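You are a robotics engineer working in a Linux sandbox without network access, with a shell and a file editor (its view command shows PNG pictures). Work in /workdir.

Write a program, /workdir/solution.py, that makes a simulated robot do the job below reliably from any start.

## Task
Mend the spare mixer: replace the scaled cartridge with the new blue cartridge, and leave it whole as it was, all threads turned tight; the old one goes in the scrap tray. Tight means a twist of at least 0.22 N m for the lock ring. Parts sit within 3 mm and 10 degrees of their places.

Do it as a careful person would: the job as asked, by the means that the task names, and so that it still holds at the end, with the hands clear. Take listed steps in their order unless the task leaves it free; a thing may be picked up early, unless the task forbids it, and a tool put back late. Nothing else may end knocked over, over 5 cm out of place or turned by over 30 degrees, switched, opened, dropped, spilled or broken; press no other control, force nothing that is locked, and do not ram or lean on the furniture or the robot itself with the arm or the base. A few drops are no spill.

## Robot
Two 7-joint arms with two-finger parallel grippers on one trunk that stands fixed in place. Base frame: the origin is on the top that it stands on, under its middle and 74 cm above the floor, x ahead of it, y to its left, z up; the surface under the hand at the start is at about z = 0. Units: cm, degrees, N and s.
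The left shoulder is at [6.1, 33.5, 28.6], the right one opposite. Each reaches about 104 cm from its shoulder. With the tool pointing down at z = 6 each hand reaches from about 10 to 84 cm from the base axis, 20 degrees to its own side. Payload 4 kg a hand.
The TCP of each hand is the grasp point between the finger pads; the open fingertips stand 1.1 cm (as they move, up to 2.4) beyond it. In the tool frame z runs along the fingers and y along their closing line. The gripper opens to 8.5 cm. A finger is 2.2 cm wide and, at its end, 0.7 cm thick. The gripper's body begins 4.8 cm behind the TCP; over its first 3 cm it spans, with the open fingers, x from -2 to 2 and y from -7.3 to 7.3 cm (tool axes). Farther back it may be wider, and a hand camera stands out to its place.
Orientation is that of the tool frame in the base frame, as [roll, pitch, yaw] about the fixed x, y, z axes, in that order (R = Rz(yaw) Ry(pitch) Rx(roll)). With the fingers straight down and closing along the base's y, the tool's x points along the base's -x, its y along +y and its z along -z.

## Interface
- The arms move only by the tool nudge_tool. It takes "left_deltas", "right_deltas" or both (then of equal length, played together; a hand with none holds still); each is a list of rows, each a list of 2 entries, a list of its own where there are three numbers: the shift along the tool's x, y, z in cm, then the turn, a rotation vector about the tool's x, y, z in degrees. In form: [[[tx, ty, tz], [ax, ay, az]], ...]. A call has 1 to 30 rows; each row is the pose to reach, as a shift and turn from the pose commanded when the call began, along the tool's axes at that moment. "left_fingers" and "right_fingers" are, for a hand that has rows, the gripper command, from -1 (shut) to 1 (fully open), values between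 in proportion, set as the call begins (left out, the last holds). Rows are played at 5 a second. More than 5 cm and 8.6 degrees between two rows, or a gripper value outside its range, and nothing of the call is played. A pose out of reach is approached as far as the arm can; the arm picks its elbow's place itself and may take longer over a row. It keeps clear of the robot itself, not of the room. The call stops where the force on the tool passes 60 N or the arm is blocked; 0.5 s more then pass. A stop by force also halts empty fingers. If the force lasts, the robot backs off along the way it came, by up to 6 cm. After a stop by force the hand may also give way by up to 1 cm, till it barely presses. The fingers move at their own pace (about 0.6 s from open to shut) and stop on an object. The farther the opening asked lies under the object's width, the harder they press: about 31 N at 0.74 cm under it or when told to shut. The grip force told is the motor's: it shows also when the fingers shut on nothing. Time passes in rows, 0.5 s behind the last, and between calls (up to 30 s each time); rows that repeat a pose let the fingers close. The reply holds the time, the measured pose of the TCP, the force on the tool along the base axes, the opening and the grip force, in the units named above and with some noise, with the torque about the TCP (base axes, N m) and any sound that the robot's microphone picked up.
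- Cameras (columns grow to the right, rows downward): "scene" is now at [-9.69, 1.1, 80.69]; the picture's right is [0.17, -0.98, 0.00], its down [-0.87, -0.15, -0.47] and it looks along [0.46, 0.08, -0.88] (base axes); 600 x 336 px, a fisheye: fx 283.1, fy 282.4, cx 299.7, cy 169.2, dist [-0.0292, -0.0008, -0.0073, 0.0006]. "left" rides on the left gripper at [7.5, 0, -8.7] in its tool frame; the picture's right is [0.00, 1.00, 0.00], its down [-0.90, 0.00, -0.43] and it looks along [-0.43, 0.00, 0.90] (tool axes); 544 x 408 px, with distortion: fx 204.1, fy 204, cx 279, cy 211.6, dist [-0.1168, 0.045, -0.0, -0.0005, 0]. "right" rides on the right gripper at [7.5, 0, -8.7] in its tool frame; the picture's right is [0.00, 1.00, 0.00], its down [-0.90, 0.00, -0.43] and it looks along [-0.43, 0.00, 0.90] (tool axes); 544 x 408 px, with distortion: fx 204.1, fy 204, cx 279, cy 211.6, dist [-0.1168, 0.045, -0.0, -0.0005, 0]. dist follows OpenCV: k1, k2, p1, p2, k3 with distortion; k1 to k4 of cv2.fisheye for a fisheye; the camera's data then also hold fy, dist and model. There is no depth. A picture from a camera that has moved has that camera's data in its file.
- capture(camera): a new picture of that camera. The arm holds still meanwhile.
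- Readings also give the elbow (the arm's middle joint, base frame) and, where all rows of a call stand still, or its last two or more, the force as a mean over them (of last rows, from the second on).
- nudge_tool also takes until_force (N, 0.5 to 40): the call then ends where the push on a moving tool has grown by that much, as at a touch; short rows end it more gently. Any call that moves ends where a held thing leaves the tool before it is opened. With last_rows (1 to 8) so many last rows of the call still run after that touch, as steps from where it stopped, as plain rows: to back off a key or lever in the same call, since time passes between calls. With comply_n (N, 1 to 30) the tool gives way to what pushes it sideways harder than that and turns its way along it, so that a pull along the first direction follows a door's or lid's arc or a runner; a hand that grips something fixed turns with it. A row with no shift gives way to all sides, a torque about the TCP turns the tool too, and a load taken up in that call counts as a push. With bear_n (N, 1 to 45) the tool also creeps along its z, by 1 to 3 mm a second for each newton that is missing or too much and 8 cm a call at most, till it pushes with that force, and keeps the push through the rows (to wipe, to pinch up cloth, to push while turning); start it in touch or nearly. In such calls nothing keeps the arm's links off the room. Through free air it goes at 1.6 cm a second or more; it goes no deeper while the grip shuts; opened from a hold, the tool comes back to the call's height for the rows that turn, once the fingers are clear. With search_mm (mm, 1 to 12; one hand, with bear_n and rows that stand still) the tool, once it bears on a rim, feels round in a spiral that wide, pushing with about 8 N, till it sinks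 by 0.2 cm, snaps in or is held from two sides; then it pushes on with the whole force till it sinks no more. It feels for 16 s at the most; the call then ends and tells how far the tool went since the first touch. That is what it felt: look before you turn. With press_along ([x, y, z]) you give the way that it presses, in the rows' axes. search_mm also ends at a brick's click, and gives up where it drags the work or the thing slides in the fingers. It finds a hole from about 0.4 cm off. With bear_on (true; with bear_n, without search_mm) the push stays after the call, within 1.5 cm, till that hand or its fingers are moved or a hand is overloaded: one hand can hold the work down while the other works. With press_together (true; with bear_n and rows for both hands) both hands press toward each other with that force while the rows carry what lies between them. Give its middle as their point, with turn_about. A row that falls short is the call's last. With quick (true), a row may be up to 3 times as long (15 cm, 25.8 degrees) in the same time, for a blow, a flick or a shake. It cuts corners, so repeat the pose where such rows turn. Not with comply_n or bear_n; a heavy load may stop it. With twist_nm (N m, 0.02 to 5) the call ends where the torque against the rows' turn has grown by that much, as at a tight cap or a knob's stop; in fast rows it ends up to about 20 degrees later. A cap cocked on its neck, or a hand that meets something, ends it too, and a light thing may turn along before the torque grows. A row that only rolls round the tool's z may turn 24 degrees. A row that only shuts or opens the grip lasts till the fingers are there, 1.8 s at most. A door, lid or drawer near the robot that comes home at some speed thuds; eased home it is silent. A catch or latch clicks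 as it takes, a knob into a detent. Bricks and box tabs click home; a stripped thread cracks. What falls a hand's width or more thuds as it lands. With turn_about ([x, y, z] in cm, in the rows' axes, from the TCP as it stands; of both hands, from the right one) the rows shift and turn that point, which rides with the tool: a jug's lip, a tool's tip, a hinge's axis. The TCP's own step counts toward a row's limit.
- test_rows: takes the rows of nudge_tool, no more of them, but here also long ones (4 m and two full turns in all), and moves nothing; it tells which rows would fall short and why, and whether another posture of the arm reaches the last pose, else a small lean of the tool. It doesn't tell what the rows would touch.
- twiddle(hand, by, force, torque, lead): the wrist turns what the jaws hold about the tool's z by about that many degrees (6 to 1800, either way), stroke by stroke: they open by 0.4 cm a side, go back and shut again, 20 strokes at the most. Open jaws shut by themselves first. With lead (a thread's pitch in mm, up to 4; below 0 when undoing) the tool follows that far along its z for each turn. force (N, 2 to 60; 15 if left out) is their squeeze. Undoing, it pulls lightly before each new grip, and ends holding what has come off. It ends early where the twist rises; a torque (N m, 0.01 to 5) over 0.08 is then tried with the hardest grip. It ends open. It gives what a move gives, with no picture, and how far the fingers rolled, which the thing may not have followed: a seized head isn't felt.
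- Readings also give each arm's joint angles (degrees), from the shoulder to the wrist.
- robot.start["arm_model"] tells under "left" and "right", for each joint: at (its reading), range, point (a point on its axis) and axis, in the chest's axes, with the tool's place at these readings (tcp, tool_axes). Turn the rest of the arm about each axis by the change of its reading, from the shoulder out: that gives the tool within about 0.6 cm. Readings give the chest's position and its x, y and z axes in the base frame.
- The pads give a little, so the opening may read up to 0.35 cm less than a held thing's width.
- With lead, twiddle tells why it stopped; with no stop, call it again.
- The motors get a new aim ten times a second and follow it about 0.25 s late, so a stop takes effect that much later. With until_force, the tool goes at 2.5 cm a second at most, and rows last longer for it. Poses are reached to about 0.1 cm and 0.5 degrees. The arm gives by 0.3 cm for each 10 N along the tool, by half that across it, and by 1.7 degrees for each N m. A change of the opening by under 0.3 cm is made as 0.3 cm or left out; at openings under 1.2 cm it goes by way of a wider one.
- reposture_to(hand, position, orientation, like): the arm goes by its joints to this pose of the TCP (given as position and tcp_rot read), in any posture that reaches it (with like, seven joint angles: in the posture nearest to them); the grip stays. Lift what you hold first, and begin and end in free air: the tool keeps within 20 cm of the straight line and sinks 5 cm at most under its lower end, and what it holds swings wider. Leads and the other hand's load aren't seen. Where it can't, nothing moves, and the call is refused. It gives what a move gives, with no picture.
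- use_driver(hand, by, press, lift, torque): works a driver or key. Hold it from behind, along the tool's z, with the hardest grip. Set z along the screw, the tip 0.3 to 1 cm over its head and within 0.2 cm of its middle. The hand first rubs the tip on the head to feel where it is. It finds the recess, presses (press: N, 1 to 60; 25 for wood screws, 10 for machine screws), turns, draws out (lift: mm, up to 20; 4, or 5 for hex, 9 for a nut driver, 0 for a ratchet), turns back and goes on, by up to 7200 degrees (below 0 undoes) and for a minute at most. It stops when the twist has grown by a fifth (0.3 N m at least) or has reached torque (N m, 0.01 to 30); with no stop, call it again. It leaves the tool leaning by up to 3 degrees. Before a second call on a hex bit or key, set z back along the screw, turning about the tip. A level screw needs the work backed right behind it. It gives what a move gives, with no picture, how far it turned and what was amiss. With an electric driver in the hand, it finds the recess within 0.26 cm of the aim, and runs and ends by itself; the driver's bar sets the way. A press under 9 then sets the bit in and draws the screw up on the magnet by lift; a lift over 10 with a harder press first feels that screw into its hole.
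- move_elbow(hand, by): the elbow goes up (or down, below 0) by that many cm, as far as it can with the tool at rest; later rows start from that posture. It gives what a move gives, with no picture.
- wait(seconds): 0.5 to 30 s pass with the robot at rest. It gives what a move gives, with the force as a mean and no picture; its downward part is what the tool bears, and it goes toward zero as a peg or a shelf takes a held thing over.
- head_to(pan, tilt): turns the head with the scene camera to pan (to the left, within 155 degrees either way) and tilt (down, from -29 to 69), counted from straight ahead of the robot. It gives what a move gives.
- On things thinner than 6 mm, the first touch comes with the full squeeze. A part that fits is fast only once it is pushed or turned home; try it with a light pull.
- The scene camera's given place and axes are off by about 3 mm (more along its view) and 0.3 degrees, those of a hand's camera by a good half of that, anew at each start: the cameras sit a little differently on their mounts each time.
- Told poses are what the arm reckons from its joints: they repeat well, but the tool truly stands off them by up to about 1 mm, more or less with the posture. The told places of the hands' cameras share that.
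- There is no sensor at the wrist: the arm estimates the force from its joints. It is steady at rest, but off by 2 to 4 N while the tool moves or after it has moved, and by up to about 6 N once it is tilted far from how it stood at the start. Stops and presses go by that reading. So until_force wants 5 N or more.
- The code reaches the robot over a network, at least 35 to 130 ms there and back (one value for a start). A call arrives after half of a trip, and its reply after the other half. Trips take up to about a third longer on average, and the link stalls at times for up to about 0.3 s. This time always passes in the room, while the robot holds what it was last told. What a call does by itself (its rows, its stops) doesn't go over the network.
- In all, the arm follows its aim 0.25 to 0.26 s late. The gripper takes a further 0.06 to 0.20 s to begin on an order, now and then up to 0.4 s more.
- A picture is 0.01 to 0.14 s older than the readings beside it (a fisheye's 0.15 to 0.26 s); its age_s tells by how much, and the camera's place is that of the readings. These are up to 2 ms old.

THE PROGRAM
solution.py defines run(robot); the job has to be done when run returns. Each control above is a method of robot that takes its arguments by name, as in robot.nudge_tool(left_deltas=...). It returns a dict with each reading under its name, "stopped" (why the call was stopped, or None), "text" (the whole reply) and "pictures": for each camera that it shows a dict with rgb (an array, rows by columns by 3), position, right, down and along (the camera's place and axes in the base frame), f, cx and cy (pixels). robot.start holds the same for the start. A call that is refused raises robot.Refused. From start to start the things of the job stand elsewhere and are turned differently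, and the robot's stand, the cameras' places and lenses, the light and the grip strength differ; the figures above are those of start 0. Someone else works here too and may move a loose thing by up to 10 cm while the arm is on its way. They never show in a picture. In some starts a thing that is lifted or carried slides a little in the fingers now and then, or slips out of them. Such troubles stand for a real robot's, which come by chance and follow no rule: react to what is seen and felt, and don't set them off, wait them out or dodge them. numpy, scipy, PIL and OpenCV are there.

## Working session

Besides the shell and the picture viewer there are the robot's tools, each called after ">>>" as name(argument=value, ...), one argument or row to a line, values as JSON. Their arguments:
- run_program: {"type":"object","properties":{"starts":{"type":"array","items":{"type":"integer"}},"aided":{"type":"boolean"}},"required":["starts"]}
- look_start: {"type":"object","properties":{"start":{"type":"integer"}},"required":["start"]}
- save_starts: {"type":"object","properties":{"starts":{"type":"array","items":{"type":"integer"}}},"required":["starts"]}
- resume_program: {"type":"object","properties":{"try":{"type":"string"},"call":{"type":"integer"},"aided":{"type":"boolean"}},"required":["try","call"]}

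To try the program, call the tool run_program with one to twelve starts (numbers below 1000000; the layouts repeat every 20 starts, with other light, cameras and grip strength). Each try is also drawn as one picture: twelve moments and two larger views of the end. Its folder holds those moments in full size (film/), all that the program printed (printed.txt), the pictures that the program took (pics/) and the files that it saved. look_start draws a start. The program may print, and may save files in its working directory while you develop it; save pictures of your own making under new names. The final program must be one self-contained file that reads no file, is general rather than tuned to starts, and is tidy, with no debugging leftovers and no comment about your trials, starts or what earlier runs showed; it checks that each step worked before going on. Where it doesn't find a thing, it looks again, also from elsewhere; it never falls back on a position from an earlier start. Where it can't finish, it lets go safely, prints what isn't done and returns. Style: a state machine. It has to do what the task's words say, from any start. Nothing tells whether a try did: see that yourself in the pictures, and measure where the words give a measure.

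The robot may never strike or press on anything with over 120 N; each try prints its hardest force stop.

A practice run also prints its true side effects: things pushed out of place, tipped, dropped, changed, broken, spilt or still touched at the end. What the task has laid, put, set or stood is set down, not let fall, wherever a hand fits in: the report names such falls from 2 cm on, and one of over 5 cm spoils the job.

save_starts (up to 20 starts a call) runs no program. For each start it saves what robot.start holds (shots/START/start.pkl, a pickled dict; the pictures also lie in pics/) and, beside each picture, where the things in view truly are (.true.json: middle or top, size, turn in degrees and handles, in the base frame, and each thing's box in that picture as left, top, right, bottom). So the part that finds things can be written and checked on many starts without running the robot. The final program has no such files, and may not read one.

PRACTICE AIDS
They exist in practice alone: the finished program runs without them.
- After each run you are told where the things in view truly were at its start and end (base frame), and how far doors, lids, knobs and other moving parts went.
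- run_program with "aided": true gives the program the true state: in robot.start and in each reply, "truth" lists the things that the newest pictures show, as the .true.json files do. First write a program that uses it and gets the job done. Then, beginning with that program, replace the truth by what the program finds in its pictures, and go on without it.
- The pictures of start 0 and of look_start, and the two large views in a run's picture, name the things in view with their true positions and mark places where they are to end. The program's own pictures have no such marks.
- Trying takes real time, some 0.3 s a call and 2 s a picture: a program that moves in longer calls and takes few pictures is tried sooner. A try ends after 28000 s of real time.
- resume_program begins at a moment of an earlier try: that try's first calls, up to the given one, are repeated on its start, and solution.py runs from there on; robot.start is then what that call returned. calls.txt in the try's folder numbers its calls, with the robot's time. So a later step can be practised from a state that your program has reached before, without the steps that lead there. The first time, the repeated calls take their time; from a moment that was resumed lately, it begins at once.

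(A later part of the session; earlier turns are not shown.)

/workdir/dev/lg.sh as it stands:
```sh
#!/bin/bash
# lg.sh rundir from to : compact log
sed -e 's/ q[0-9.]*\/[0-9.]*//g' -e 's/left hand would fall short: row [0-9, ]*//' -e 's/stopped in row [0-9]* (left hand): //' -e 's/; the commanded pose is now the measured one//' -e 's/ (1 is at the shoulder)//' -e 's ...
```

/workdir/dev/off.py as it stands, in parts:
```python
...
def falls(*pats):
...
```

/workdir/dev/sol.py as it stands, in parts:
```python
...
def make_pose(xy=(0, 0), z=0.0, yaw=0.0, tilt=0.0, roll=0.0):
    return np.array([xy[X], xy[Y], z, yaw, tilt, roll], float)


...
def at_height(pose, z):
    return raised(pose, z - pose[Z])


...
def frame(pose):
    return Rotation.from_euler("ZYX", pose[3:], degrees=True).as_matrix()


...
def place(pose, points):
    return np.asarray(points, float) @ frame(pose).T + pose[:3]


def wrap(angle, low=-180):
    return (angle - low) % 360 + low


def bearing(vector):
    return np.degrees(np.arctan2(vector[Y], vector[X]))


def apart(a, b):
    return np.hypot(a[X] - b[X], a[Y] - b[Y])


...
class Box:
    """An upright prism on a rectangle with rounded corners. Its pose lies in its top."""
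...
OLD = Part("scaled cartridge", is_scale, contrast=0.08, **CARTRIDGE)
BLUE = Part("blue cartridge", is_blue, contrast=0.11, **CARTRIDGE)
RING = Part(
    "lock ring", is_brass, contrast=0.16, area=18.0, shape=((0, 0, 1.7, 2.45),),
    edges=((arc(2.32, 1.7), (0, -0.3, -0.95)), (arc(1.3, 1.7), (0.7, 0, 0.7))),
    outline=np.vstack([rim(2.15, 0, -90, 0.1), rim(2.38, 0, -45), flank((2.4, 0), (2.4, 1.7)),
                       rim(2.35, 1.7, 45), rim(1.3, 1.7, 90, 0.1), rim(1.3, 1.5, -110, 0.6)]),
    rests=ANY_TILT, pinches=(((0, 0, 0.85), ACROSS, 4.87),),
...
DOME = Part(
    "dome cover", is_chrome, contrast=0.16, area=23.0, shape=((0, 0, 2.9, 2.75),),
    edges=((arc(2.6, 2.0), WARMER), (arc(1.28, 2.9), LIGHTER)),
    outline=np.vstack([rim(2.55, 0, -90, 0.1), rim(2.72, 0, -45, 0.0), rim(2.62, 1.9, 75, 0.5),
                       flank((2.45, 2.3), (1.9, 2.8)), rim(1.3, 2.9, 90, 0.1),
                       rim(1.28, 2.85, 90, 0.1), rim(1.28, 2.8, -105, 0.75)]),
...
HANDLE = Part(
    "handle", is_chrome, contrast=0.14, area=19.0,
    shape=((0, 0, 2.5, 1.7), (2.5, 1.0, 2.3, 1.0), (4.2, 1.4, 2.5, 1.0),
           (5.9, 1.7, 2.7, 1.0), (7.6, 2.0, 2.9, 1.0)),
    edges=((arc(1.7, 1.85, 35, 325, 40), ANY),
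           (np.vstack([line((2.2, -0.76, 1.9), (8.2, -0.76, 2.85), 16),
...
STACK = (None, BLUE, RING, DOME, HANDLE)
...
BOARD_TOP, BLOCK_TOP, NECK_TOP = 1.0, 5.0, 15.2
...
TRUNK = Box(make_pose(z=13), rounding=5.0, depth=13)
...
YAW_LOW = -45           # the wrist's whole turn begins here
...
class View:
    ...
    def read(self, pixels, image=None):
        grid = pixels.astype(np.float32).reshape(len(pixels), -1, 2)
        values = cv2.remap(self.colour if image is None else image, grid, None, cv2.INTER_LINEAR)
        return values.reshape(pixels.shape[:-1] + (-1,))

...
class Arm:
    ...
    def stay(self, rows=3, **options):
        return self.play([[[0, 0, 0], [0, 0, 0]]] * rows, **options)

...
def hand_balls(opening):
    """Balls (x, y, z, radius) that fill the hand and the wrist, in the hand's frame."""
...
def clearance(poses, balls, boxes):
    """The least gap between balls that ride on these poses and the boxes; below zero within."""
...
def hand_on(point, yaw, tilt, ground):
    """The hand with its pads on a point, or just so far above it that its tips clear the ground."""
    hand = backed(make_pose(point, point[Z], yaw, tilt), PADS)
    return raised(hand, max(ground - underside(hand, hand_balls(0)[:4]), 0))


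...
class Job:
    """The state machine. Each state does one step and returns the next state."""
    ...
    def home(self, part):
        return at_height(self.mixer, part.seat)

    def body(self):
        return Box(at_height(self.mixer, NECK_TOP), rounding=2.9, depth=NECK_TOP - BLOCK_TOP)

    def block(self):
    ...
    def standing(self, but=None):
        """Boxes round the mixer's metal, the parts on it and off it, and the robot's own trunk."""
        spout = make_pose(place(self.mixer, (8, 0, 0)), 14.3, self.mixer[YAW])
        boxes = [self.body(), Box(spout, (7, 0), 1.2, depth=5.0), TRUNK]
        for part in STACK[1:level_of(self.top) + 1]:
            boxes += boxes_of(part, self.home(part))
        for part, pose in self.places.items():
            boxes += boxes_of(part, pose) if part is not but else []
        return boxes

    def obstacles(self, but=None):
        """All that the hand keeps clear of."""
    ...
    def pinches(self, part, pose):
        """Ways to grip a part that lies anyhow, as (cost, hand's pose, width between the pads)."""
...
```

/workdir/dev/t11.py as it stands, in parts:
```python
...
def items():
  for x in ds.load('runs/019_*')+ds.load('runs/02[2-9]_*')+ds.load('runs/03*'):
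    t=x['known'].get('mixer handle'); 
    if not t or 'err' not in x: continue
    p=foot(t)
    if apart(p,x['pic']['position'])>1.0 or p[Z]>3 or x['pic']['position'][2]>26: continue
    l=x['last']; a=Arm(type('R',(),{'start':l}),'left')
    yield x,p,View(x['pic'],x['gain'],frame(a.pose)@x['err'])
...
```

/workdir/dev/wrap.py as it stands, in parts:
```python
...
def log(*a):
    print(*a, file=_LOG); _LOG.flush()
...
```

```bash
cd /workdir/dev; cat > t29.py <<'E'
import pickle,sys,numpy as np
from sol import *
np.set_printoptions(precision=2,suppress=True)
def load(run,k=0):
    d=pickle.load(open(f'/workdir/runs/{run}/falls.pkl','rb'))[k]
    j=Job.__new__(Job); j.board=Box(**d['board']); j.tray=Box(**d['tray']); j.surroundings=[Box(**b) for b in d['surr']]
    N={p.name:p for p in (OLD,*STACK[1:])}
    j.mixer=d['mixer']; j.top=N.get(d['top']); j.places={N[n]:p for n,p in d['places'].items()}; j.held=None; j.dome_turn=0
    return j
if __name__=='__main__':
    j=load('064_start3311'); pose=np.array([35.04,-1.47,14.97,-17.11,-24.83,-1.43]); part=RING
    boxes=j.obstacles(but=part)
    point,lines,width=part.pinches[0]
    centre=place(pose,point); best=[]
    for way in lines@frame(pose).T:
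        if abs(way[Z])>=0.25: continue
        for side,tilt in product((-90,90),range(-60,61,15)):
            ground=j.ground(centre+np.outer((-1,0,1),way)*(width/2+1)).max()+0.1
            hand=hand_on(centre,wrap(bearing(way)+side,YAW_LOW),tilt,ground)
            each=[clearance([hand],hand_balls(width),[b]) for b in boxes]
            best.append((min(each),int(np.argmin(each)),hand))
    for b in sorted(best,key=lambda b:-b[0])[:5]: print(b)
    print(boxes[1], len(list(j.pinches(part,pose))))
E
python3 t29.py
```

```text
(np.float64(-0.30881618216233947), 1, array([ 34.71,  -1.34,  17.14, 314.76,   0.  ,   0.  ]))
(np.float64(-0.30881618216233947), 1, array([ 34.71,  -1.34,  17.14, 134.76,   0.  ,   0.  ]))
(np.float64(-0.30881618216233947), 1, array([ 34.71,  -1.34,  17.14, -31.35,   0.  ,   0.  ]))
(np.float64(-0.30881618216233947), 1, array([ 34.71,  -1.34,  17.14, 148.65,   0.  ,   0.  ]))
(np.float64(-0.30881618216233947), 1, array([ 34.71,  -1.34,  17.14, -17.71,   0.  ,   0.  ]))
Box(pose=array([35.03, -1.47, 15.2 , 89.88,  0.  ,  0.  ]), half=(0.0, 0.0), rounding=2.9, depth=10.2) 0
```

```bash
cd /workdir/dev; cp sol.py sol_v8pre.py; python3 - <<'E'
s=open('sol.py').read()
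def rep(a,b):
    global s
    assert s.count(a)==1,(s.count(a),a)
    s=s.replace(a,b)
rep('''        return Box(at_height(self.mixer, NECK_TOP), rounding=2.9, depth=NECK_TOP - BLOCK_TOP)
''','''        return Box(self.home(RING), rounding=2.9, depth=RING.seat - BLOCK_TOP)
''')
rep('''        boxes = [self.body(), Box(spout, (7, 0), 1.2, depth=5.0), TRUNK]
''','''        neck = Box(at_height(self.mixer, NECK_TOP), rounding=2.25, depth=NECK_TOP - RING.seat)
        boxes = [self.body(), Box(spout, (7, 0), 1.2, depth=5.0), neck, TRUNK]
''')
open('sol.py','w').write(s)
E
cat > t30.py <<'E'
from t29 import *
j=load('064_start3311')
rng=np.random.default_rng(0)
for part,top,cases in ((RING,BLUE,[(8,15.5,.15),(15,15.6,.25),(23,15.75,.4),(30,16.2,.7),(40,16.6,1),(55,17,1.4),(165,16.8,.2),(180,17.5,0)]),(DOME,RING,[(8,16,.15),(15,16.5,.3),(24,17.1,.7),(38,16.6,1),(55,17,1.4),(180,18.5,0)])):
    j.top=top
    for lean,z,off in cases:
        out=[]
        for yaw in range(0,360,45):
            p=make_pose(j.mixer,z,yaw,lean); p[:2]+=off*np.array([np.cos(np.radians(yaw)),np.sin(np.radians(yaw))]); p[:3]=place(p,-part.middle)
            out.append(len(list(j.pinches(part,p))))
        print(part.name,lean,z,out)
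E
python3 t30.py
cat > prep_near.py <<'E'

LIMIT = 1500
def prepare(job):
    rng = np.random.default_rng(int(abs(P.start['left_position'][0]) * 100) + globals().get('SEED', 0))
    plan = set(PLAN)
    follow = job.arm.follow
    def dropping(goals, step=4.0, **o):
        if job.held and step == 2.5 and (job.held.part.name, P.state) in plan:
            plan.remove((job.held.part.name, P.state))
            poses = job.arm.way(goals, 0.15, 8.0)
            off = np.array([apart(place(p, job.held.offset), job.mixer) for p in poses])
            d = rng.uniform(*globals().get("DROP", (0.1, 1.5)))
            k = int(np.argmax(off > d)) if P.state == 'put_away' else int(np.argmax(off < d))
            legs, here = [], job.arm.pose
            n = 0
            for g in goals:
                n += len(job.arm.way([here], 9e9, 9e9)) * 0
            # go by the corners that lie before that point
            idx = [i for i in range(1, len(poses)) if np.allclose(poses[i], poses[i - 1]) and i < k]
            if follow([poses[i] for i in idx] + [poses[k]], step): return job.arm.reply['stopped']
            log('   INJECT', job.held.part.name, poses[k][:3] - job.mixer[:3])
            job.arm.stay(3, opening=job.held.width + 1.0)
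            job.arm.stay(opening=0)
            return 'the held thing left the tool'
        return follow(goals, step, **o)
    job.arm.follow = dropping
E
cat sol.py wrap.py prep_near.py > ../solution.py; cat >> ../solution.py <<'E'
PLAN = [(p.name, 'put_away') for p in (HANDLE, DOME, RING, OLD)] + [(p.name, 'put_on') for p in STACK[1:]]
E
python3 -m py_compile ../solution.py && echo ok
```

```text
lock ring 8 15.5 [215, 215, 215, 215, 215, 215, 215, 215]
lock ring 15 15.6 [220, 218, 221, 215, 220, 219, 221, 217]
lock ring 23 15.75 [92, 103, 104, 99, 92, 105, 104, 99]
lock ring 30 16.2 [74, 86, 82, 100, 76, 87, 82, 78]
lock ring 40 16.6 [54, 64, 60, 60, 56, 66, 60, 60]
lock ring 55 17 [54, 66, 60, 62, 56, 66, 60, 58]
lock ring 165 16.8 [180, 182, 186, 178, 180, 182, 186, 178]
lock ring 180 17.5 [246, 246, 246, 246, 246, 246, 246, 246]
dome cover 8 16 [239, 239, 239, 239, 239, 239, 239, 239]
dome cover 15 16.5 [220, 220, 223, 218, 222, 221, 223, 217]
dome cover 24 17.1 [94, 106, 106, 100, 94, 107, 106, 99]
dome cover 38 16.6 [54, 64, 60, 60, 56, 66, 60, 60]
dome cover 55 17 [54, 66, 60, 62, 56, 66, 60, 58]
dome cover 180 18.5 [251, 251, 251, 251, 251, 251, 251, 251]
ok
```

>>> run_program(
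  starts=[102,104,108,110,113,115,118,119],
  aided=true,
)

```text
start 102: the program ran to its end; ended at 1435 s after 900 calls; force stops 0; side effects: mixer lever was dropped, not set down; mixer ring was dropped, not set down; picture: runs/065_start102/film.png
truly, at the start (base frame, cm): blue cartridge middle [33.8, 27.4, 4.4], turned 116.0 degrees; dome cover middle [35.1, 3.5, 15.3], turned -90.0 degrees; mixer handle middle [35.1, 6.9, 18.5], turned -90.0 degrees; mixer scrap top [39.6, -14.5, 1.4], turned -90.0 degrees; spare mixer middle [35.1, 8.4, 8.1], turned -90.0 degrees; scrap tray middle [39.6, -14.5, 2.3], turned -90.0 degrees; mixer parts board middle [33.6, 6.0, 0.5], turned -90.0 degrees; tidy tray middle [56.6, -9.0, 78.2], turned -90.0 degrees; mixer leaflet middle [62.1, -25.9, 13.3], turned -88.0 degrees; tidy parts board middle [59.1, -9.0, 78.7], turned -90.0 degrees
truly, at the end (base frame, cm): dome cover middle [35.0, 3.6, 15.3], turned 22.0 degrees; mixer handle middle [35.1, 7.0, 18.5], turned -92.0 degrees; scaled cartridge middle [39.1, -12.9, 3.3], turned -179.0 degrees; mixer scrap top [39.6, -14.5, 1.4], turned -90.0 degrees; spare mixer middle [35.2, 8.4, 8.1], turned -93.0 degrees; mixer parts board middle [33.6, 6.0, 0.5], turned -90.0 degrees; mixer leaflet middle [62.1, -25.9, 13.3], turned -88.0 degrees; scrap tray middle [39.6, -14.5, 2.3], turned -90.0 degrees
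put_away: the handle has slipped
put_away: the dome cover has slipped
put_away: the lock ring has slipped
put_away: the scaled cartridge has slipped
put_on: the blue cartridge has slipped
put_on: the lock ring has slipped
put_on: the dome cover has slipped
put_on: the handle has slipped
The mixer is mended.

start 104: the program ran to its end; ended at 1741 s after 1177 calls; force stops 0; side effects: none; picture: runs/065_start104/film.png
truly, at the start (base frame, cm): blue cartridge middle [28.3, 18.4, 4.4], turned 142.0 degrees; dome cover middle [30.1, -6.5, 15.3], turned -90.0 degrees; mixer handle middle [30.1, -3.1, 18.5], turned -90.0 degrees; mixer scrap top [34.6, -24.5, 1.4], turned -90.0 degrees; mixer leaflet middle [56.2, -25.6, 13.3], turned -95.0 degrees; scrap tray middle [34.6, -24.5, 2.3], turned -90.0 degrees; spare mixer middle [30.1, -1.6, 8.1], turned -90.0 degrees; mixer parts board middle [28.6, -4.0, 0.5], turned -90.0 degrees
truly, at the end (base frame, cm): dome cover middle [30.0, -6.6, 15.3], turned 126.0 degrees; mixer handle middle [30.1, -3.2, 18.5], turned -91.0 degrees; scaled cartridge middle [35.4, -25.4, 3.3], turned -60.0 degrees; mixer scrap top [34.6, -24.5, 1.4], turned -90.0 degrees; spare mixer middle [30.0, -1.7, 8.1], turned -90.0 degrees; mixer parts board middle [28.6, -4.0, 0.5], turned -90.0 degrees; scrap tray middle [34.6, -24.5, 2.3], turned -90.0 degrees; mixer leaflet middle [56.2, -25.6, 13.3], turned -95.0 degrees
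put_away: the handle has slipped
put_away: the dome cover has slipped
put_away: the lock ring has slipped
retrieve: the hand falls short
put_away: the scaled cartridge has slipped
put_on: the blue cartridge has slipped
put_on: the lock ring has slipped
put_on: the dome cover has slipped
put_on: nothing is felt under the hand
put_on: the handle has slipped
The mixer is mended.

start 108: the program ran to its end; ended at 346 s after 1500 calls; force stops 0; side effects: none; picture: runs/065_start108/film.png
truly, at the start (base frame, cm): blue cartridge middle [27.1, 34.0, 4.4], turned 1.0 degrees; dome cover middle [30.1, 8.5, 15.3], turned -90.0 degrees; mixer handle middle [30.1, 11.9, 18.5], turned -90.0 degrees; mixer scrap top [34.6, -9.5, 1.4], turned -90.0 degrees; spare mixer middle [30.1, 13.4, 8.1], turned -90.0 degrees; scrap tray middle [34.6, -9.5, 2.3], turned -90.0 degrees; mixer leaflet middle [54.9, -13.5, 13.3], turned -90.0 degrees; mixer parts board middle [28.6, 11.0, 0.5], turned -90.0 degrees
truly, at the end (base frame, cm): blue cartridge middle [27.1, 34.0, 4.4], turned 2.0 degrees; dome cover middle [30.1, 8.5, 15.3], turned -90.0 degrees; mixer handle middle [15.2, 30.8, 1.8], turned -115.0 degrees; scaled cartridge middle [30.1, 8.4, 15.2], turned -90.0 degrees; mixer scrap top [34.6, -9.5, 1.4], turned -90.0 degrees; spare mixer middle [30.1, 13.4, 8.1], turned -90.0 degrees; mixer parts board middle [28.6, 11.0, 0.5], turned -90.0 degrees; scrap tray middle [34.6, -9.5, 2.3], turned -90.0 degrees; mixer leaflet middle [54.9, -13.5, 13.3], turned -90.0 degrees
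put_away: the handle has slipped
retrieve: the hand cannot get at the handle
retrieve: the hand cannot get at the handle
retrieve: the hand cannot get at the handle
an_follow([*self.route(goal, self.arm.opening), *further, way_out])
           ~~~~~~~~~~~~~~~~~~~^^^^^^^^^^^^^^^^^^^^^^^^^^^^^^^^^^^^^^^^^^^^^^^^^^^^^^^^^^
  File "solution.py", line 747, in can_follow
    return "every row is in reach" in self.robot.test_rows(**{f"{self.side}_deltas": rows})
                                      ~~~~~~~~~~~~~~~~~~~~^^^^^^^^^^^^^^^^^^^^^^^^^^^^^^^^^
  File "solution.py", line 1608, in g
    if s.n > globals().get('LIMIT', 900): raise RuntimeError('call limit')
                                          ^^^^^^^^^^^^^^^^^^^^^^^^^^^^^^^^
RuntimeError: call limit

start 110: the program ran to its end; ended at 1745 s after 1500 calls; force stops 0; side effects: none; picture: runs/065_start110/film.png
truly, at the start (base frame, cm): blue cartridge middle [30.0, 28.0, 4.4], turned -21.0 degrees; dome cover middle [30.1, 3.5, 15.3], turned -90.0 degrees; mixer handle middle [30.1, 6.9, 18.5], turned -90.0 degrees; mixer scrap top [34.6, -14.5, 1.4], turned -90.0 degrees; mixer leaflet middle [56.1, -14.1, 13.3], turned -96.0 degrees; scrap tray middle [34.6, -14.5, 2.3], turned -90.0 degrees; spare mixer middle [30.1, 8.4, 8.1], turned -90.0 degrees; mixer parts board middle [28.6, 6.0, 0.5], turned -90.0 degrees
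truly, at the end (base frame, cm): blue cartridge middle [30.2, 3.3, 15.2], turned -91.0 degrees; lock ring middle [30.1, 3.5, 15.4], turned -78.0 degrees; dome cover middle [35.8, 21.2, 2.5], turned 170.0 degrees; mixer handle middle [23.6, -11.7, 1.9], turned 102.0 degrees; scaled cartridge middle [34.7, -15.2, 3.0], turned -180.0 degrees; mixer scrap top [34.6, -14.5, 1.4], turned -90.0 degrees; spare mixer middle [30.1, 8.3, 8.1], turned -90.0 degrees; mixer parts board middle [28.6, 6.0, 0.5], turned -90.0 degrees; scrap tray middle [34.6, -14.5, 2.3], turned -90.0 degrees; mixer leaflet middle [56.1, -14.1, 13.3], turned -96.0 degrees
put_away: the handle has slipped
put_away: the dome cover has slipped
put_away: the lock ring has slipped
put_away: the scaled cartridge has slipped
put_on: the blue cartridge has slipped
put_on: the lock ring has slipped
e "solution.py", line 1713, in dropping
    return follow(goals, step, **o)
  File "solution.py", line 716, in follow
    if self.play(self.rows(poses[first:first + 30]), **options):
       ~~~~~~~~~^^^^^^^^^^^^^^^^^^^^^^^^^^^^^^^^^^^^^^^^^^^^^^^
  File "solution.py", line 708, in play
    self.reply = self.robot.nudge_tool(**options)
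                 ~~~~~~~~~~~~~~~~~~~~~^^^^^^^^^^^
  File "solution.py", line 1608, in g
    if s.n > globals().get('LIMIT', 900): raise RuntimeError('call limit')
                                          ^^^^^^^^^^^^^^^^^^^^^^^^^^^^^^^^
RuntimeError: call limit

start 113: the program ran to its end; ended at 1716 s after 1052 calls; force stops 0; side effects: none; picture: runs/065_start113/film.png
truly, at the start (base frame, cm): blue cartridge middle [30.0, 28.3, 4.4], turned 145.0 degrees; dome cover middle [35.1, -1.5, 15.3], turned -90.0 degrees; mixer handle middle [35.1, 1.9, 18.5], turned -90.0 degrees; mixer scrap top [39.6, -19.5, 1.4], turned -90.0 degrees; scrap tray middle [39.6, -19.5, 2.3], turned -90.0 degrees; mixer leaflet middle [59.5, -34.1, 13.3], turned -88.0 degrees; spare mixer middle [35.1, 3.4, 8.1], turned -90.0 degrees; square flask middle [54.6, 6.0, 83.0], turned -84.0 degrees; mixer parts board middle [33.6, 1.0, 0.5], turned -90.0 degrees; tidy parts board middle [59.1, -14.0, 78.7], turned -90.0 degrees; tidy tray middle [56.6, -14.0, 78.2], turned -90.0 degrees
truly, at the end (base frame, cm): dome cover middle [35.1, -1.6, 15.3], turned -166.0 degrees; mixer handle middle [35.2, 1.8, 18.5], turned -92.0 degrees; scaled cartridge middle [39.0, -19.0, 3.2], turned 175.0 degrees; mixer scrap top [41.0, -19.7, 1.4], turned -95.0 degrees; spare mixer middle [35.1, 3.3, 8.1], turned -90.0 degrees; mixer parts board middle [33.6, 1.0, 0.5], turned -90.0 degrees; mixer leaflet middle [59.5, -34.1, 13.3], turned -88.0 degrees; scrap tray middle [41.0, -19.7, 2.3], turned -95.0 degrees
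put_away: the handle has slipped
put_away: the dome cover has slipped
put_away: the lock ring has slipped
put_away: the scaled cartridge has slipped
put_on: the blue cartridge has slipped
The blue cartridge does not go home.
put_on: the lock ring has slipped
put_on: the dome cover has slipped
put_on: the handle has slipped
The mixer is mended.

start 115: the program ran to its end; ended at 1864 s after 1500 calls; force stops 0; side effects: none; picture: runs/065_start115/film.png
truly, at the start (base frame, cm): blue cartridge middle [35.4, 35.0, 4.4], turned 178.0 degrees; dome cover middle [35.1, 8.5, 15.3], turned -90.0 degrees; mixer handle middle [35.1, 11.9, 18.5], turned -90.0 degrees; mixer scrap top [39.6, -9.5, 1.4], turned -90.0 degrees; spare mixer middle [35.1, 13.4, 8.1], turned -90.0 degrees; scrap tray middle [39.6, -9.5, 2.3], turned -90.0 degrees; mixer parts board middle [33.6, 11.0, 0.5], turned -90.0 degrees; mixer leaflet middle [62.2, -22.8, 13.3], turned -93.0 degrees
truly, at the end (base frame, cm): blue cartridge middle [35.1, 8.4, 15.2], turned -90.0 degrees; dome cover middle [35.2, 8.5, 15.3], turned 163.0 degrees; mixer handle middle [56.8, 29.6, 1.3], turned -142.0 degrees; scaled cartridge middle [39.5, -9.0, 3.3], turned -180.0 degrees; mixer scrap top [39.6, -9.4, 1.4], turned -90.0 degrees; spare mixer middle [35.1, 13.4, 8.1], turned -89.0 degrees; mixer parts board middle [33.7, 11.1, 0.5], turned -90.0 degrees; mixer leaflet middle [62.2, -22.8, 13.3], turned -93.0 degrees; scrap tray middle [39.6, -9.4, 2.3], turned -90.0 degrees
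put_away: the handle has slipped
put_away: the dome cover has slipped
put_away: the lock ring has slipped
put_away: the scaled cartridge has slipped
put_on: the blue cartridge has slipped
put_on: the lock ring has slipped
put_on: the dome cover has slipped
put_on: the handle has slipped
retrieve: the fingers hold 0.0 cm, not 0.6
an_follow([*self.route(goal, self.arm.opening), *further, way_out])
           ~~~~~~~~~~~~~~~~~~~^^^^^^^^^^^^^^^^^^^^^^^^^^^^^^^^^^^^^^^^^^^^^^^^^^^^^^^^^^
  File "solution.py", line 747, in can_follow
    return "every row is in reach" in self.robot.test_rows(**{f"{self.side}_deltas": rows})
                                      ~~~~~~~~~~~~~~~~~~~~^^^^^^^^^^^^^^^^^^^^^^^^^^^^^^^^^
  File "solution.py", line 1608, in g
    if s.n > globals().get('LIMIT', 900): raise RuntimeError('call limit')
                                          ^^^^^^^^^^^^^^^^^^^^^^^^^^^^^^^^
RuntimeError: call limit

start 118: the program ran to its end; ended at 1694 s after 1085 calls; force stops 0; side effects: none; picture: runs/065_start118/film.png
truly, at the start (base frame, cm): blue cartridge middle [25.2, 15.7, 4.4], turned -150.0 degrees; dome cover middle [30.1, -6.5, 15.3], turned -90.0 degrees; mixer handle middle [30.1, -3.1, 18.5], turned -90.0 degrees; mixer scrap top [34.6, -24.5, 1.4], turned -90.0 degrees; scrap tray middle [34.6, -24.5, 2.3], turned -90.0 degrees; mixer leaflet middle [55.3, -38.5, 13.3], turned -85.0 degrees; spare mixer middle [30.1, -1.6, 8.1], turned -90.0 degrees; mixer parts board middle [28.6, -4.0, 0.5], turned -90.0 degrees
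truly, at the end (base frame, cm): dome cover middle [30.1, -6.5, 15.3], turned -119.0 degrees; mixer handle middle [30.1, -3.1, 18.5], turned -91.0 degrees; scaled cartridge middle [34.7, -24.7, 4.8], turned -93.0 degrees; mixer scrap top [34.6, -24.5, 1.4], turned -90.0 degrees; spare mixer middle [30.1, -1.7, 8.1], turned -90.0 degrees; mixer parts board middle [28.6, -4.0, 0.5], turned -90.0 degrees; mixer leaflet middle [55.3, -38.5, 13.3], turned -85.0 degrees; scrap tray middle [34.6, -24.5, 2.3], turned -90.0 degrees
put_away: the handle has slipped
put_away: the dome cover has slipped
put_away: the lock ring has slipped
put_away: the scaled cartridge has slipped
put_on: the blue cartridge has slipped
put_on: the lock ring has slipped
retrieve: stopped in row 1 (left hand): the arm was blocked (arm near the robot's body); the commanded pose is now the measured one
put_on: the dome cover has slipped
put_on: the handle has slipped
The mixer is mended.

start 119: the program ran to its end; ended at 1566 s after 942 calls; force stops 0; side effects: none; picture: runs/065_start119/film.png
truly, at the start (base frame, cm): blue cartridge middle [37.0, 25.5, 4.4], turned -17.0 degrees; dome cover middle [35.1, -1.5, 15.3], turned -90.0 degrees; mixer handle middle [35.1, 1.9, 18.5], turned -90.0 degrees; mixer scrap top [39.6, -19.5, 1.4], turned -90.0 degrees; tidy tray middle [56.6, -14.0, 78.2], turned -90.0 degrees; tidy parts board middle [59.1, -14.0, 78.7], turned -90.0 degrees; spare mixer middle [35.1, 3.4, 8.1], turned -90.0 degrees; scrap tray middle [39.6, -19.5, 2.3], turned -90.0 degrees; sponge cradle middle [53.1, -34.0, 79.1], turned -95.0 degrees; square flask middle [54.6, 6.0, 83.0], turned -84.0 degrees
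truly, at the end (base frame, cm): dome cover middle [35.1, -1.5, 15.3], turned -90.0 degrees; mixer handle middle [35.0, 1.8, 18.5], turned -88.0 degrees; scaled cartridge middle [39.4, -19.1, 3.3], turned 179.0 degrees; mixer scrap top [39.6, -19.5, 1.4], turned -90.0 degrees; spare mixer middle [35.1, 3.3, 8.1], turned -90.0 degrees; mixer parts board middle [33.6, 1.0, 0.5], turned -90.0 degrees; mixer leaflet middle [61.1, -27.1, 13.3], turned -90.0 degrees; scrap tray middle [39.6, -19.5, 2.3], turned -90.0 degrees
put_away: the handle has slipped
put_away: the dome cover has slipped
put_away: the lock ring has slipped
put_away: the scaled cartridge has slipped
put_on: the blue cartridge has slipped
put_on: the lock ring has slipped
put_on: the dome cover has slipped
put_on: the handle has slipped
The mixer is mended.
```

```bash
cd /workdir; cp dev/sol.py solution.py; for s in 102 104 110 113 115 118 119; do echo "== $s"; dev/lg.sh 065_start$s 1 2000 200 | grep -E "^[A-Z_]+ call|INJECT|##" | grep -vE "^(INSPECT|RECOVER)" | awk '/INJECT/{printf "[inj %s %s] ", $2,$NF; next} /##/{ if ($0 !~ /slipped/) printf "<%s> ", substr($0,4,50); next} {printf "%s:%s ", tolower($1), $3}'; echo; done
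```

```text
== 102
find_work:0 survey:4 take_off:19 put_away:27 [inj handle 24.28]] retrieve:39 take_off:77 put_away:88 [inj dome 23.76]] lift_off:100 retrieve:135 unscrew:166 put_away:200 [inj lock 23.52]] retrieve:215 retrieve:257 retrieve:300 take_off:330 put_away:341 [inj scaled 25.71]] lift_off:352 scrap:384 put_on:390 [inj blue 25.03]] lift_off:412 retrieve:447 put_on:478 press_home:510 put_on:519 [inj lock 23.98]] lift_off:538 retrieve:570 put_on:602 tighten:622 put_on:670 [inj dome 24.14]] lift_off:694 retrieve:727 put_on:758 press_home:784 put_on:794 [inj handle 23.62]] retrieve:815 put_on:857 press_home:886 leave:895 < The mixer is mended.> 
== 104
find_work:0 survey:4 take_off:16 put_away:27 [inj handle ]] retrieve:39 retrieve:87 take_off:125 put_away:133 [inj dome 23.72]] lift_off:145 retrieve:177 unscrew:251 put_away:287 [inj lock 23.51]] lift_off:299 retrieve:335 < retrieve: the hand falls short> retrieve:376 retrieve:417 take_off:447 put_away:458 [inj scaled 25.69]] lift_off:469 scrap:501 put_on:507 [inj blue 25.04]] lift_off:525 retrieve:557 put_on:590 press_home:608 put_on:617 [inj lock 23.99]] tighten:638 put_on:679 [inj dome 24.09]] lift_off:701 retrieve:733 put_on:807 < put_on: nothing is felt under the hand> retrieve:858 put_on:919 press_home:938 put_on:948 [inj handle 23.68]] retrieve:971 retrieve:1035 retrieve:1095 put_on:1135 press_home:1160 leave:1172 < The mixer is mended.> 
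== 110
find_work:0 survey:4 take_off:19 put_away:30 [inj handle 24.16]] retrieve:42 retrieve:747 take_off:780 put_away:790 [inj dome 23.85]] lift_off:802 retrieve:834 unscrew:865 put_away:900 [inj lock 23.52]] lift_off:912 retrieve:944 take_off:975 put_away:987 [inj scaled 25.62]] scrap:998 retrieve:1001 scrap:1065 put_on:1071 [inj blue 25.05]] lift_off:1090 retrieve:1124 put_on:1173 press_home:1190 put_on:1199 [inj lock ]] retrieve:1221 retrieve:1263 retrieve:1308 retrieve:1354 retrieve:1401 retrieve:1449 put_on:1481 
== 113
find_work:0 survey:4 take_off:16 put_away:24 [inj handle 24.27]] retrieve:36 retrieve:80 take_off:120 put_away:131 [inj dome ]] take_off:143 put_away:151 unscrew:162 put_away:195 [inj lock 23.57]] retrieve:207 take_off:237 put_away:251 [inj scaled 25.68]] lift_off:262 scrap:297 put_on:303 [inj blue 24.97]] press_home:327 < The blue cartridge does not go home.> take_off:342 put_away:351 put_on:361 press_home:381 put_on:390 [inj lock 23.98]] lift_off:413 retrieve:444 put_on:481 tighten:502 put_on:546 [inj dome 24.14]] lift_off:566 retrieve:599 put_on:630 press_home:653 put_on:662 [inj handle 23.54]] retrieve:688 retrieve:739 retrieve:788 retrieve:824 retrieve:877 retrieve:924 retrieve:979 put_on:1011 press_home:1038 leave:1047 < The mixer is mended.> 
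== 115
find_work:0 survey:4 take_off:22 put_away:33 [inj handle 24.24]] retrieve:45 retrieve:134 take_off:168 put_away:176 [inj dome 23.71]] take_off:188 put_away:199 unscrew:210 put_away:245 [inj lock ]] lift_off:260 retrieve:291 take_off:322 put_away:336 [inj scaled 25.69]] lift_off:347 scrap:380 put_on:386 [inj blue 25.02]] lift_off:407 retrieve:439 put_on:474 press_home:494 put_on:506 [inj lock 23.98]] lift_off:528 retrieve:563 put_on:594 tighten:615 put_on:665 [inj dome 24.15]] lift_off:684 retrieve:719 put_on:751 press_home:773 put_on:783 [inj handle 23.64]] retrieve:806 retrieve:1086 < retrieve: the fingers hold 0.0 cm, not 0.6> retrieve:1375 
== 118
find_work:0 survey:4 take_off:16 put_away:24 [inj handle 24.19]] retrieve:36 retrieve:105 take_off:146 put_away:154 [inj dome 23.78]] lift_off:166 retrieve:201 unscrew:232 put_away:265 [inj lock 23.46]] retrieve:277 retrieve:317 retrieve:355 take_off:386 put_away:397 [inj scaled 25.72]] lift_off:408 scrap:440 put_on:446 [inj blue 25.14]] lift_off:467 retrieve:506 put_on:539 press_home:557 put_on:566 [inj lock ]] retrieve:585 < retrieve: the arm was blocked (arm near the robot> retrieve:636 retrieve:678 put_on:711 lift_off:732 retrieve:766 put_on:802 tighten:823 put_on:870 [inj dome 24.08]] press_home:896 put_on:909 [inj handle 23.68]] retrieve:935 retrieve:990 put_on:1030 press_home:1068 leave:1080 < The mixer is mended.> 
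== 119
find_work:0 survey:4 take_off:16 put_away:25 [inj handle 24.24]] retrieve:37 retrieve:79 take_off:115 put_away:126 [inj dome 23.69]] take_off:138 put_away:149 unscrew:160 put_away:194 [inj lock ]] lift_off:209 retrieve:249 retrieve:305 take_off:337 put_away:348 [inj scaled 25.64]] lift_off:359 scrap:391 put_on:397 [inj blue 25.08]] lift_off:421 retrieve:453 put_on:488 press_home:507 put_on:516 [inj lock 23.94]] lift_off:536 retrieve:572 retrieve:620 retrieve:673 put_on:707 tighten:727 put_on:768 [inj dome ]] press_home:790 put_on:799 [inj handle 23.57]] retrieve:823 retrieve:866 put_on:904 press_home:928 leave:937 < The mixer is mended.> 
```

```bash
cd /workdir; dev/lg.sh 065_start115 1 2000 190 | tail -32; echo; dev/lg.sh 065_start108 1 2000 190 | sed -n 14,34p
```

```text
 File "solution.py", line 1676, in run
 P.job.run()
 ~~~~~~~~~^^
 File "solution.py", line 869, in run
 state = state()
 File "solution.py", line 1624, in g
 r = f(self, *a, **k)
 File "solution.py", line 1003, in retrieve
 pose = self.search(part)
 File "solution.py", line 1624, in g
 r = f(self, *a, **k)
 File "solution.py", line 1236, in search
 pose, clarity = self.examine(part, near, hidden=self.standing())
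 ~~~~~~~~~~~~^^^^^^^^^^^^^^^^^^^^^^^^^^^^^^^^^^^^
 File "solution.py", line 1145, in examine
 views.append(self.look_down(side, height, yaw + 90, (0, 30, -30, 150, -150, 180)))
 ~~~~~~~~~~~~~~^^^^^^^^^^^^^^^^^^^^^^^^^^^^^^^^^^^^^^^^^^^^^^^^^^^^^^
 File "solution.py", line 1134, in look_down
 if clearance([hand], hand_balls(8.5), self.obstacles()) > 1.2 and self.can_reach(hand):
 ~~~~~~~~~~~~~~^^^^^^
 File "solution.py", line 1299, in can_reach
 return self.arm.can_follow([*self.route(goal, self.arm.opening), *further, way_out])
 ~~~~~~~~~~~~~~~~~~~^^^^^^^^^^^^^^^^^^^^^^^^^^^^^^^^^^^^^^^^^^^^^^^^^^^^^^^^^^
 File "solution.py", line 747, in can_follow
 return "every row is in reach" in self.robot.test_rows(**{f"{self.side}_deltas": rows})
 ~~~~~~~~~~~~~~~~~~~~^^^^^^^^^^^^^^^^^^^^^^^^^^^^^^^^^
 File "solution.py", line 1608, in g
 if s.n > globals().get('LIMIT', 900): raise RuntimeError('call limit')
 ^^^^^^^^^^^^^^^^^^^^^^^^^^^^^^^^
RuntimeError: call limit

END 1501 1862.4 [('blue cartridge', [35.1, 8.4, 15.2], -90.0, 0), ('dome cover', [35.2, 8.5, 15.3], 163.0, 0), ('mixer handle', [56.8, 29.6, 1.3], -142.0, 90), ('spare mixer', [35.1, 13.4, 8

PUT_AWAY call 33 t 57.3 handle
 INJECT handle [-1.12 -1.01 24.26]
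 heard 61.7 thud
 !! INHAND 61.7 mixer handle [-19.94 13.61 21.44] tilt 88 [15.2, 30.8, 1.8] op 4.41
 ## put_away: the handle has slipped
RECOVER call 38 t 63.3 dome cover
INSPECT call 42 t 68.8 dome cover
 look_into_mixer [30.16 8.6 0. 89.73 0. 0. ] dome cover err [0.06 0.07] -0.3 tilt 0
RETRIEVE call 45 t 70.9 dome cover
 unreachable (row 3: the arm would meet the robot's body; short by 21.4 cm and 0.0 degrees; no clear posture reaches the last 
    (+67)
 fallen handle [12.48 28.48 1.65 64.52 -1.25 91.7 ] 0.217 2.6
 search handle [12.48 28.48 1.65 64.52 -1.25 91.7 ] TRUE [[15.2, 30.8, 1.8], -115.0, 88]
 stands_ready False
 unreachable (row 4: joint 4 at its end; short by 2.8 cm and 0.0 degrees; another posture of the arm reach
    (+313)
 ## retrieve: the hand cannot get at the handle
RECOVER call 443 t 98.6 dome cover
INSPECT call 447 t 135.9 dome cover
 straighten [-25.3, 14.6, -83.4, 102.8, 15.1, 75.8, 118.4] -> [20.4, 2.8, -24.6, 103.5, 1.4, 74.1, 14.9] 7.3 []
 look_into_mixer [30.15 8.59 0. 89.71 0. 0. ] dome cover err [0.05 0.06] -0.3 tilt 0
```

```bash
cd /workdir; for s in 102 104 113 119; do echo "== $s"; dev/lg.sh 065_start$s 1 2000 170 | grep -A3 -E "INJECT (handle|lock)" | grep -E "INJECT|INHAND|heard|MOVED"; done; echo; dev/lg.sh 065_start102 1 2000 170 | grep -E "^[A-Z_]+ call|release|heard|grab|MOVED" | grep -vE "^(INSPECT|RECOVER)" | sed -n '1,60p'
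```

```text
== 102
 INJECT handle [-0.68 -0.59 24.28]
 heard 50.9 thud
 !! INHAND 50.9 mixer handle [-10.32 9.14 21.21] tilt 19 [25.4, 16.7, 1.9] op 4.39
 INJECT lock ring [-0.68 -1.22 23.52]
 heard 321.4 thud
 !! INHAND 321.4 lock ring [-7.31 -1.02 18.65] tilt 123 [31.4, -4.7, 3.5] op 5.88
 INJECT lock ring [ 1.08 0.51 23.98]
 !! INHAND 856.7 lock ring [-0.49 -0.1 5.09] tilt 42 [35.6, 3.7, 17.4] op 5.88
 INJECT handle [-0.4 0.21 23.62]
 heard 1311.2 thud
 !! INHAND 1311.2 mixer handle [-11.9 7.56 20.6 ] tilt 19 [26.3, 18.6, 1.9] op 4.39
== 104
 INJECT handle [-0.47 -0.41 24.3 ]
 heard 42.5 thud
 !! INHAND 42.5 mixer handle [-5.39 8.73 20.97] tilt 176 [20.8, 1.8, 2.1] op 4.39
 INJECT lock ring [-0.58 0.17 23.51]
 !! INHAND 398.9 lock ring [0.03 0.32 6.16] tilt 24 [29.7, -6.4, 15.9] op 5.91
 INJECT lock ring [ 0.12 0.09 23.99]
 !! INHAND 978.6 lock ring [ 0.04 -0.05 7.11] tilt 0 [30.1, -6.5, 15.4] op 5.87
 INJECT handle [-0.25 -0.37 23.68]
 heard 1402.5 thud
 !! INHAND 1402.5 mixer handle [-21.86 11.87 20.11] tilt 170 [17.0, 17.8, 2.1] op 4.46
 !! INHAND 1404.2 mixer handle [0.09 0.3 0. ] tilt 170 [16.7, 17.7, 2.1] op 0.0
== 113
 INJECT handle [-0.36 -0.29 24.27]
 heard 37.9 thud
 !! INHAND 37.9 mixer handle [-1.52 9.21 20.85] tilt 90 [25.5, 3.2, 2.3] op 4.4
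 INJECT lock ring [-0.74 -1.24 23.57]
 !! INHAND 322.2 lock ring [-11.66 0.2 20.3 ] tilt 0 [31.8, -14.2, 1.9] op 5.92
 INJECT lock ring [-0.23 -1.02 23.98]
 !! INHAND 639.8 lock ring [0.02 0.2 5.3 ] tilt 48 [34.6, -2.7, 17.3] op 5.92
 INJECT handle [-0.27 -0.17 23.54]
 heard 1083.1 thud
 !! INHAND 1083.1 mixer handle [ 3.28 -8.44 19.85] tilt 145 [26.5, 10.0, 4.2] op 4.4
== 119
 INJECT handle [-0.21 -0.16 24.24]
 !! INHAND 40.5 mixer handle [-5.76 16.25 21.37] tilt 178 [18.8, 7.3, 1.7] op 4.45
 INJECT lock ring [-0.23 -0.3 23.5 ]
 !! INHAND 331.0 lock ring [0.09 0.07 6.19] tilt 22 [35.0, -1.8, 15.9] op 5.93
 INJECT lock ring [-0.39 -0.63 23.94]
 !! INHAND 879.3 lock ring [-0.26 -0.96 6.7 ] tilt 22 [35.4, -1.3, 15.9] op 5.89
 INJECT handle [-1.08 0.2 23.57]
 heard 1373.9 thud
 !! INHAND 1373.9 mixer handle [ 2.12 8.39 18.37] tilt 86 [25.7, 4.7, 4.1] op 4.45

FIND_WORK call 0 t 0.0 handle
SURVEY call 4 t 5.3 handle
TAKE_OFF call 19 t 33.5 handle
 grab handle [35.07 3.46 19.66 89.4 -0.1 -0. ] [ 0.03 0. -2.59] 3.41
PUT_AWAY call 27 t 46.7 handle
 heard 47.8 pop
 heard 50.9 thud
RETRIEVE call 39 t 60.0 dome cover
TAKE_OFF call 77 t 108.0 dome cover
 heard 124.8 pop
 grab dome cover [34.97 3.45 16.37 90.1 0.4 -0.2 ] [ 0.07 -0. -2.52] 5.52
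PUT_AWAY call 88 t 124.8 dome cover
LIFT_OFF call 100 t 138.4 lock ring
 !! MOVED 177.0 dome cover [34.8, 3.2, 17.2] -88.0 -> [34.6, 3.1, 17.2] -85.0 18
 grab dome cover [ 34.6 3.06 18.23 232.5 -0.1 0.1 ] [-0.27 0.02 -2.53] 5.47
 release [ 24.8 -6.05 8.03 270.3 -11.5 -0.1 ]
RETRIEVE call 135 t 200.2 lock ring
UNSCREW call 166 t 243.5 lock ring
 !! MOVED 316.8 lock ring [35.1, 3.5, 15.4] 32.0 -> [35.0, 3.6, 16.9] 32.0 1
PUT_AWAY call 200 t 316.8 lock ring
 heard 321.4 thud
RETRIEVE call 215 t 340.4 scaled cartridge
 grab lock ring [ 31.18 -5. 4.76 68.4 -15. -0.1 ] [-0.58 -0.05 -0.77] 4.87
 release [ 42.86 24.03 7.31 269.4 -47.9 0. ]
RETRIEVE call 257 t 425.0 scaled cartridge
 grab lock ring [ 42.66 18.8 4.26 91.2 -45.1 -0.4 ] [ 0.6 -0. -2.02] 4.85
 !! MOVED 494.7 lock ring [42.9, 20.1, 2.3] -123.0 -> [42.9, 20.0, 1.9] -123.0 0
 release [42.89 24.01 6.53 90. 45.2 -0.1 ]
RETRIEVE call 300 t 501.0 scaled cartridge
TAKE_OFF call 330 t 540.0 scaled cartridge
 grab scaled cartridge [34.86 3.54 19.08 91.7 0.3 -0.2 ] [-0.01 0. -7.33] 0.89
PUT_AWAY call 341 t 558.3 scaled cartridge
LIFT_OFF call 352 t 570.1 None
 grab scaled cartridge [ 34.91 3.92 17.83 279.6 0.2 0.1 ] [-2.05 0.08 -2.18] 3.43
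 !! MOVED 622.0 scaled cartridge [39.6, -12.9, 4.0] -107.0 -> [39.2, -12.9, 3.3] -179.0 90
 release [ 39.54 -15.96 8.86 271.6 21.3 -0.1 ]
SCRAP call 384 t 632.0 None
PUT_ON call 390 t 637.1 None
 grab blue cartridge [ 33.82 27.36 8.39 115.1 0.3 0.1 ] [-0.01 0. -7.38] 0.91
LIFT_OFF call 412 t 674.5 None
 grab blue cartridge [ 33.94 4.65 18.56 306.8 -0.2 0.4 ] [-0.01 0.02 -3.55] 3.48
 release [ 27.9 -13.31 8.91 271.8 0. -0.3 ]
RETRIEVE call 447 t 740.4 None
PUT_ON call 478 t 783.4 None
 !! MOVED 791.6 blue cartridge [27.9, -13.5, 4.4] -130.0 -> [31.8, -7.1, 4.4] -131.0 0
 grab blue cartridge [ 31.91 -6.96 8.42 140.2 0.2 0.2 ] [ 0.03 0. -7.48] 0.91
 release [ 34.92 3.52 23.7 181.3 -0.1 -0.1 ]
PRESS_HOME call 510 t 823.9 blue cartridge
PUT_ON call 519 t 837.7 blue cartridge
 grab lock ring [ 42.93 20. 3.29 241.4 0. 0. ] [ 0. 0. -2.28] 4.87
LIFT_OFF call 538 t 869.2 blue cartridge
 grab lock ring [36.11 3.91 18.54 21.6 29.9 -0.3 ] [-0.16 -0. -2.26] 4.85
 release [ 24.95 -16. 7.86 91.5 -11. 0.1 ]
RETRIEVE call 570 t 924.0 blue cartridge
PUT_ON call 602 t 964.7 blue cartridge
 grab lock ring [ 24.94 -14.88 3.26 121.4 0.1 -0.1 ] [ 0.03 -0. -2.28] 4.87
 release [ 34.78 3.45 21.35 121.8 -0.1 -0.3 ]
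TIGHTEN call 622 t 993.4 lock ring
 !! MOVED 1074.1 blue cartridge [34.9, 3.4, 15.2] -88.0 -> [34.9, 3.4, 15.2] -93.0 0
 !! MOVED 1074.1 spare mixer [34.8, 8.4, 8.1] -88.0 -> [35.2, 8.4, 8.1] -93.0 0
```

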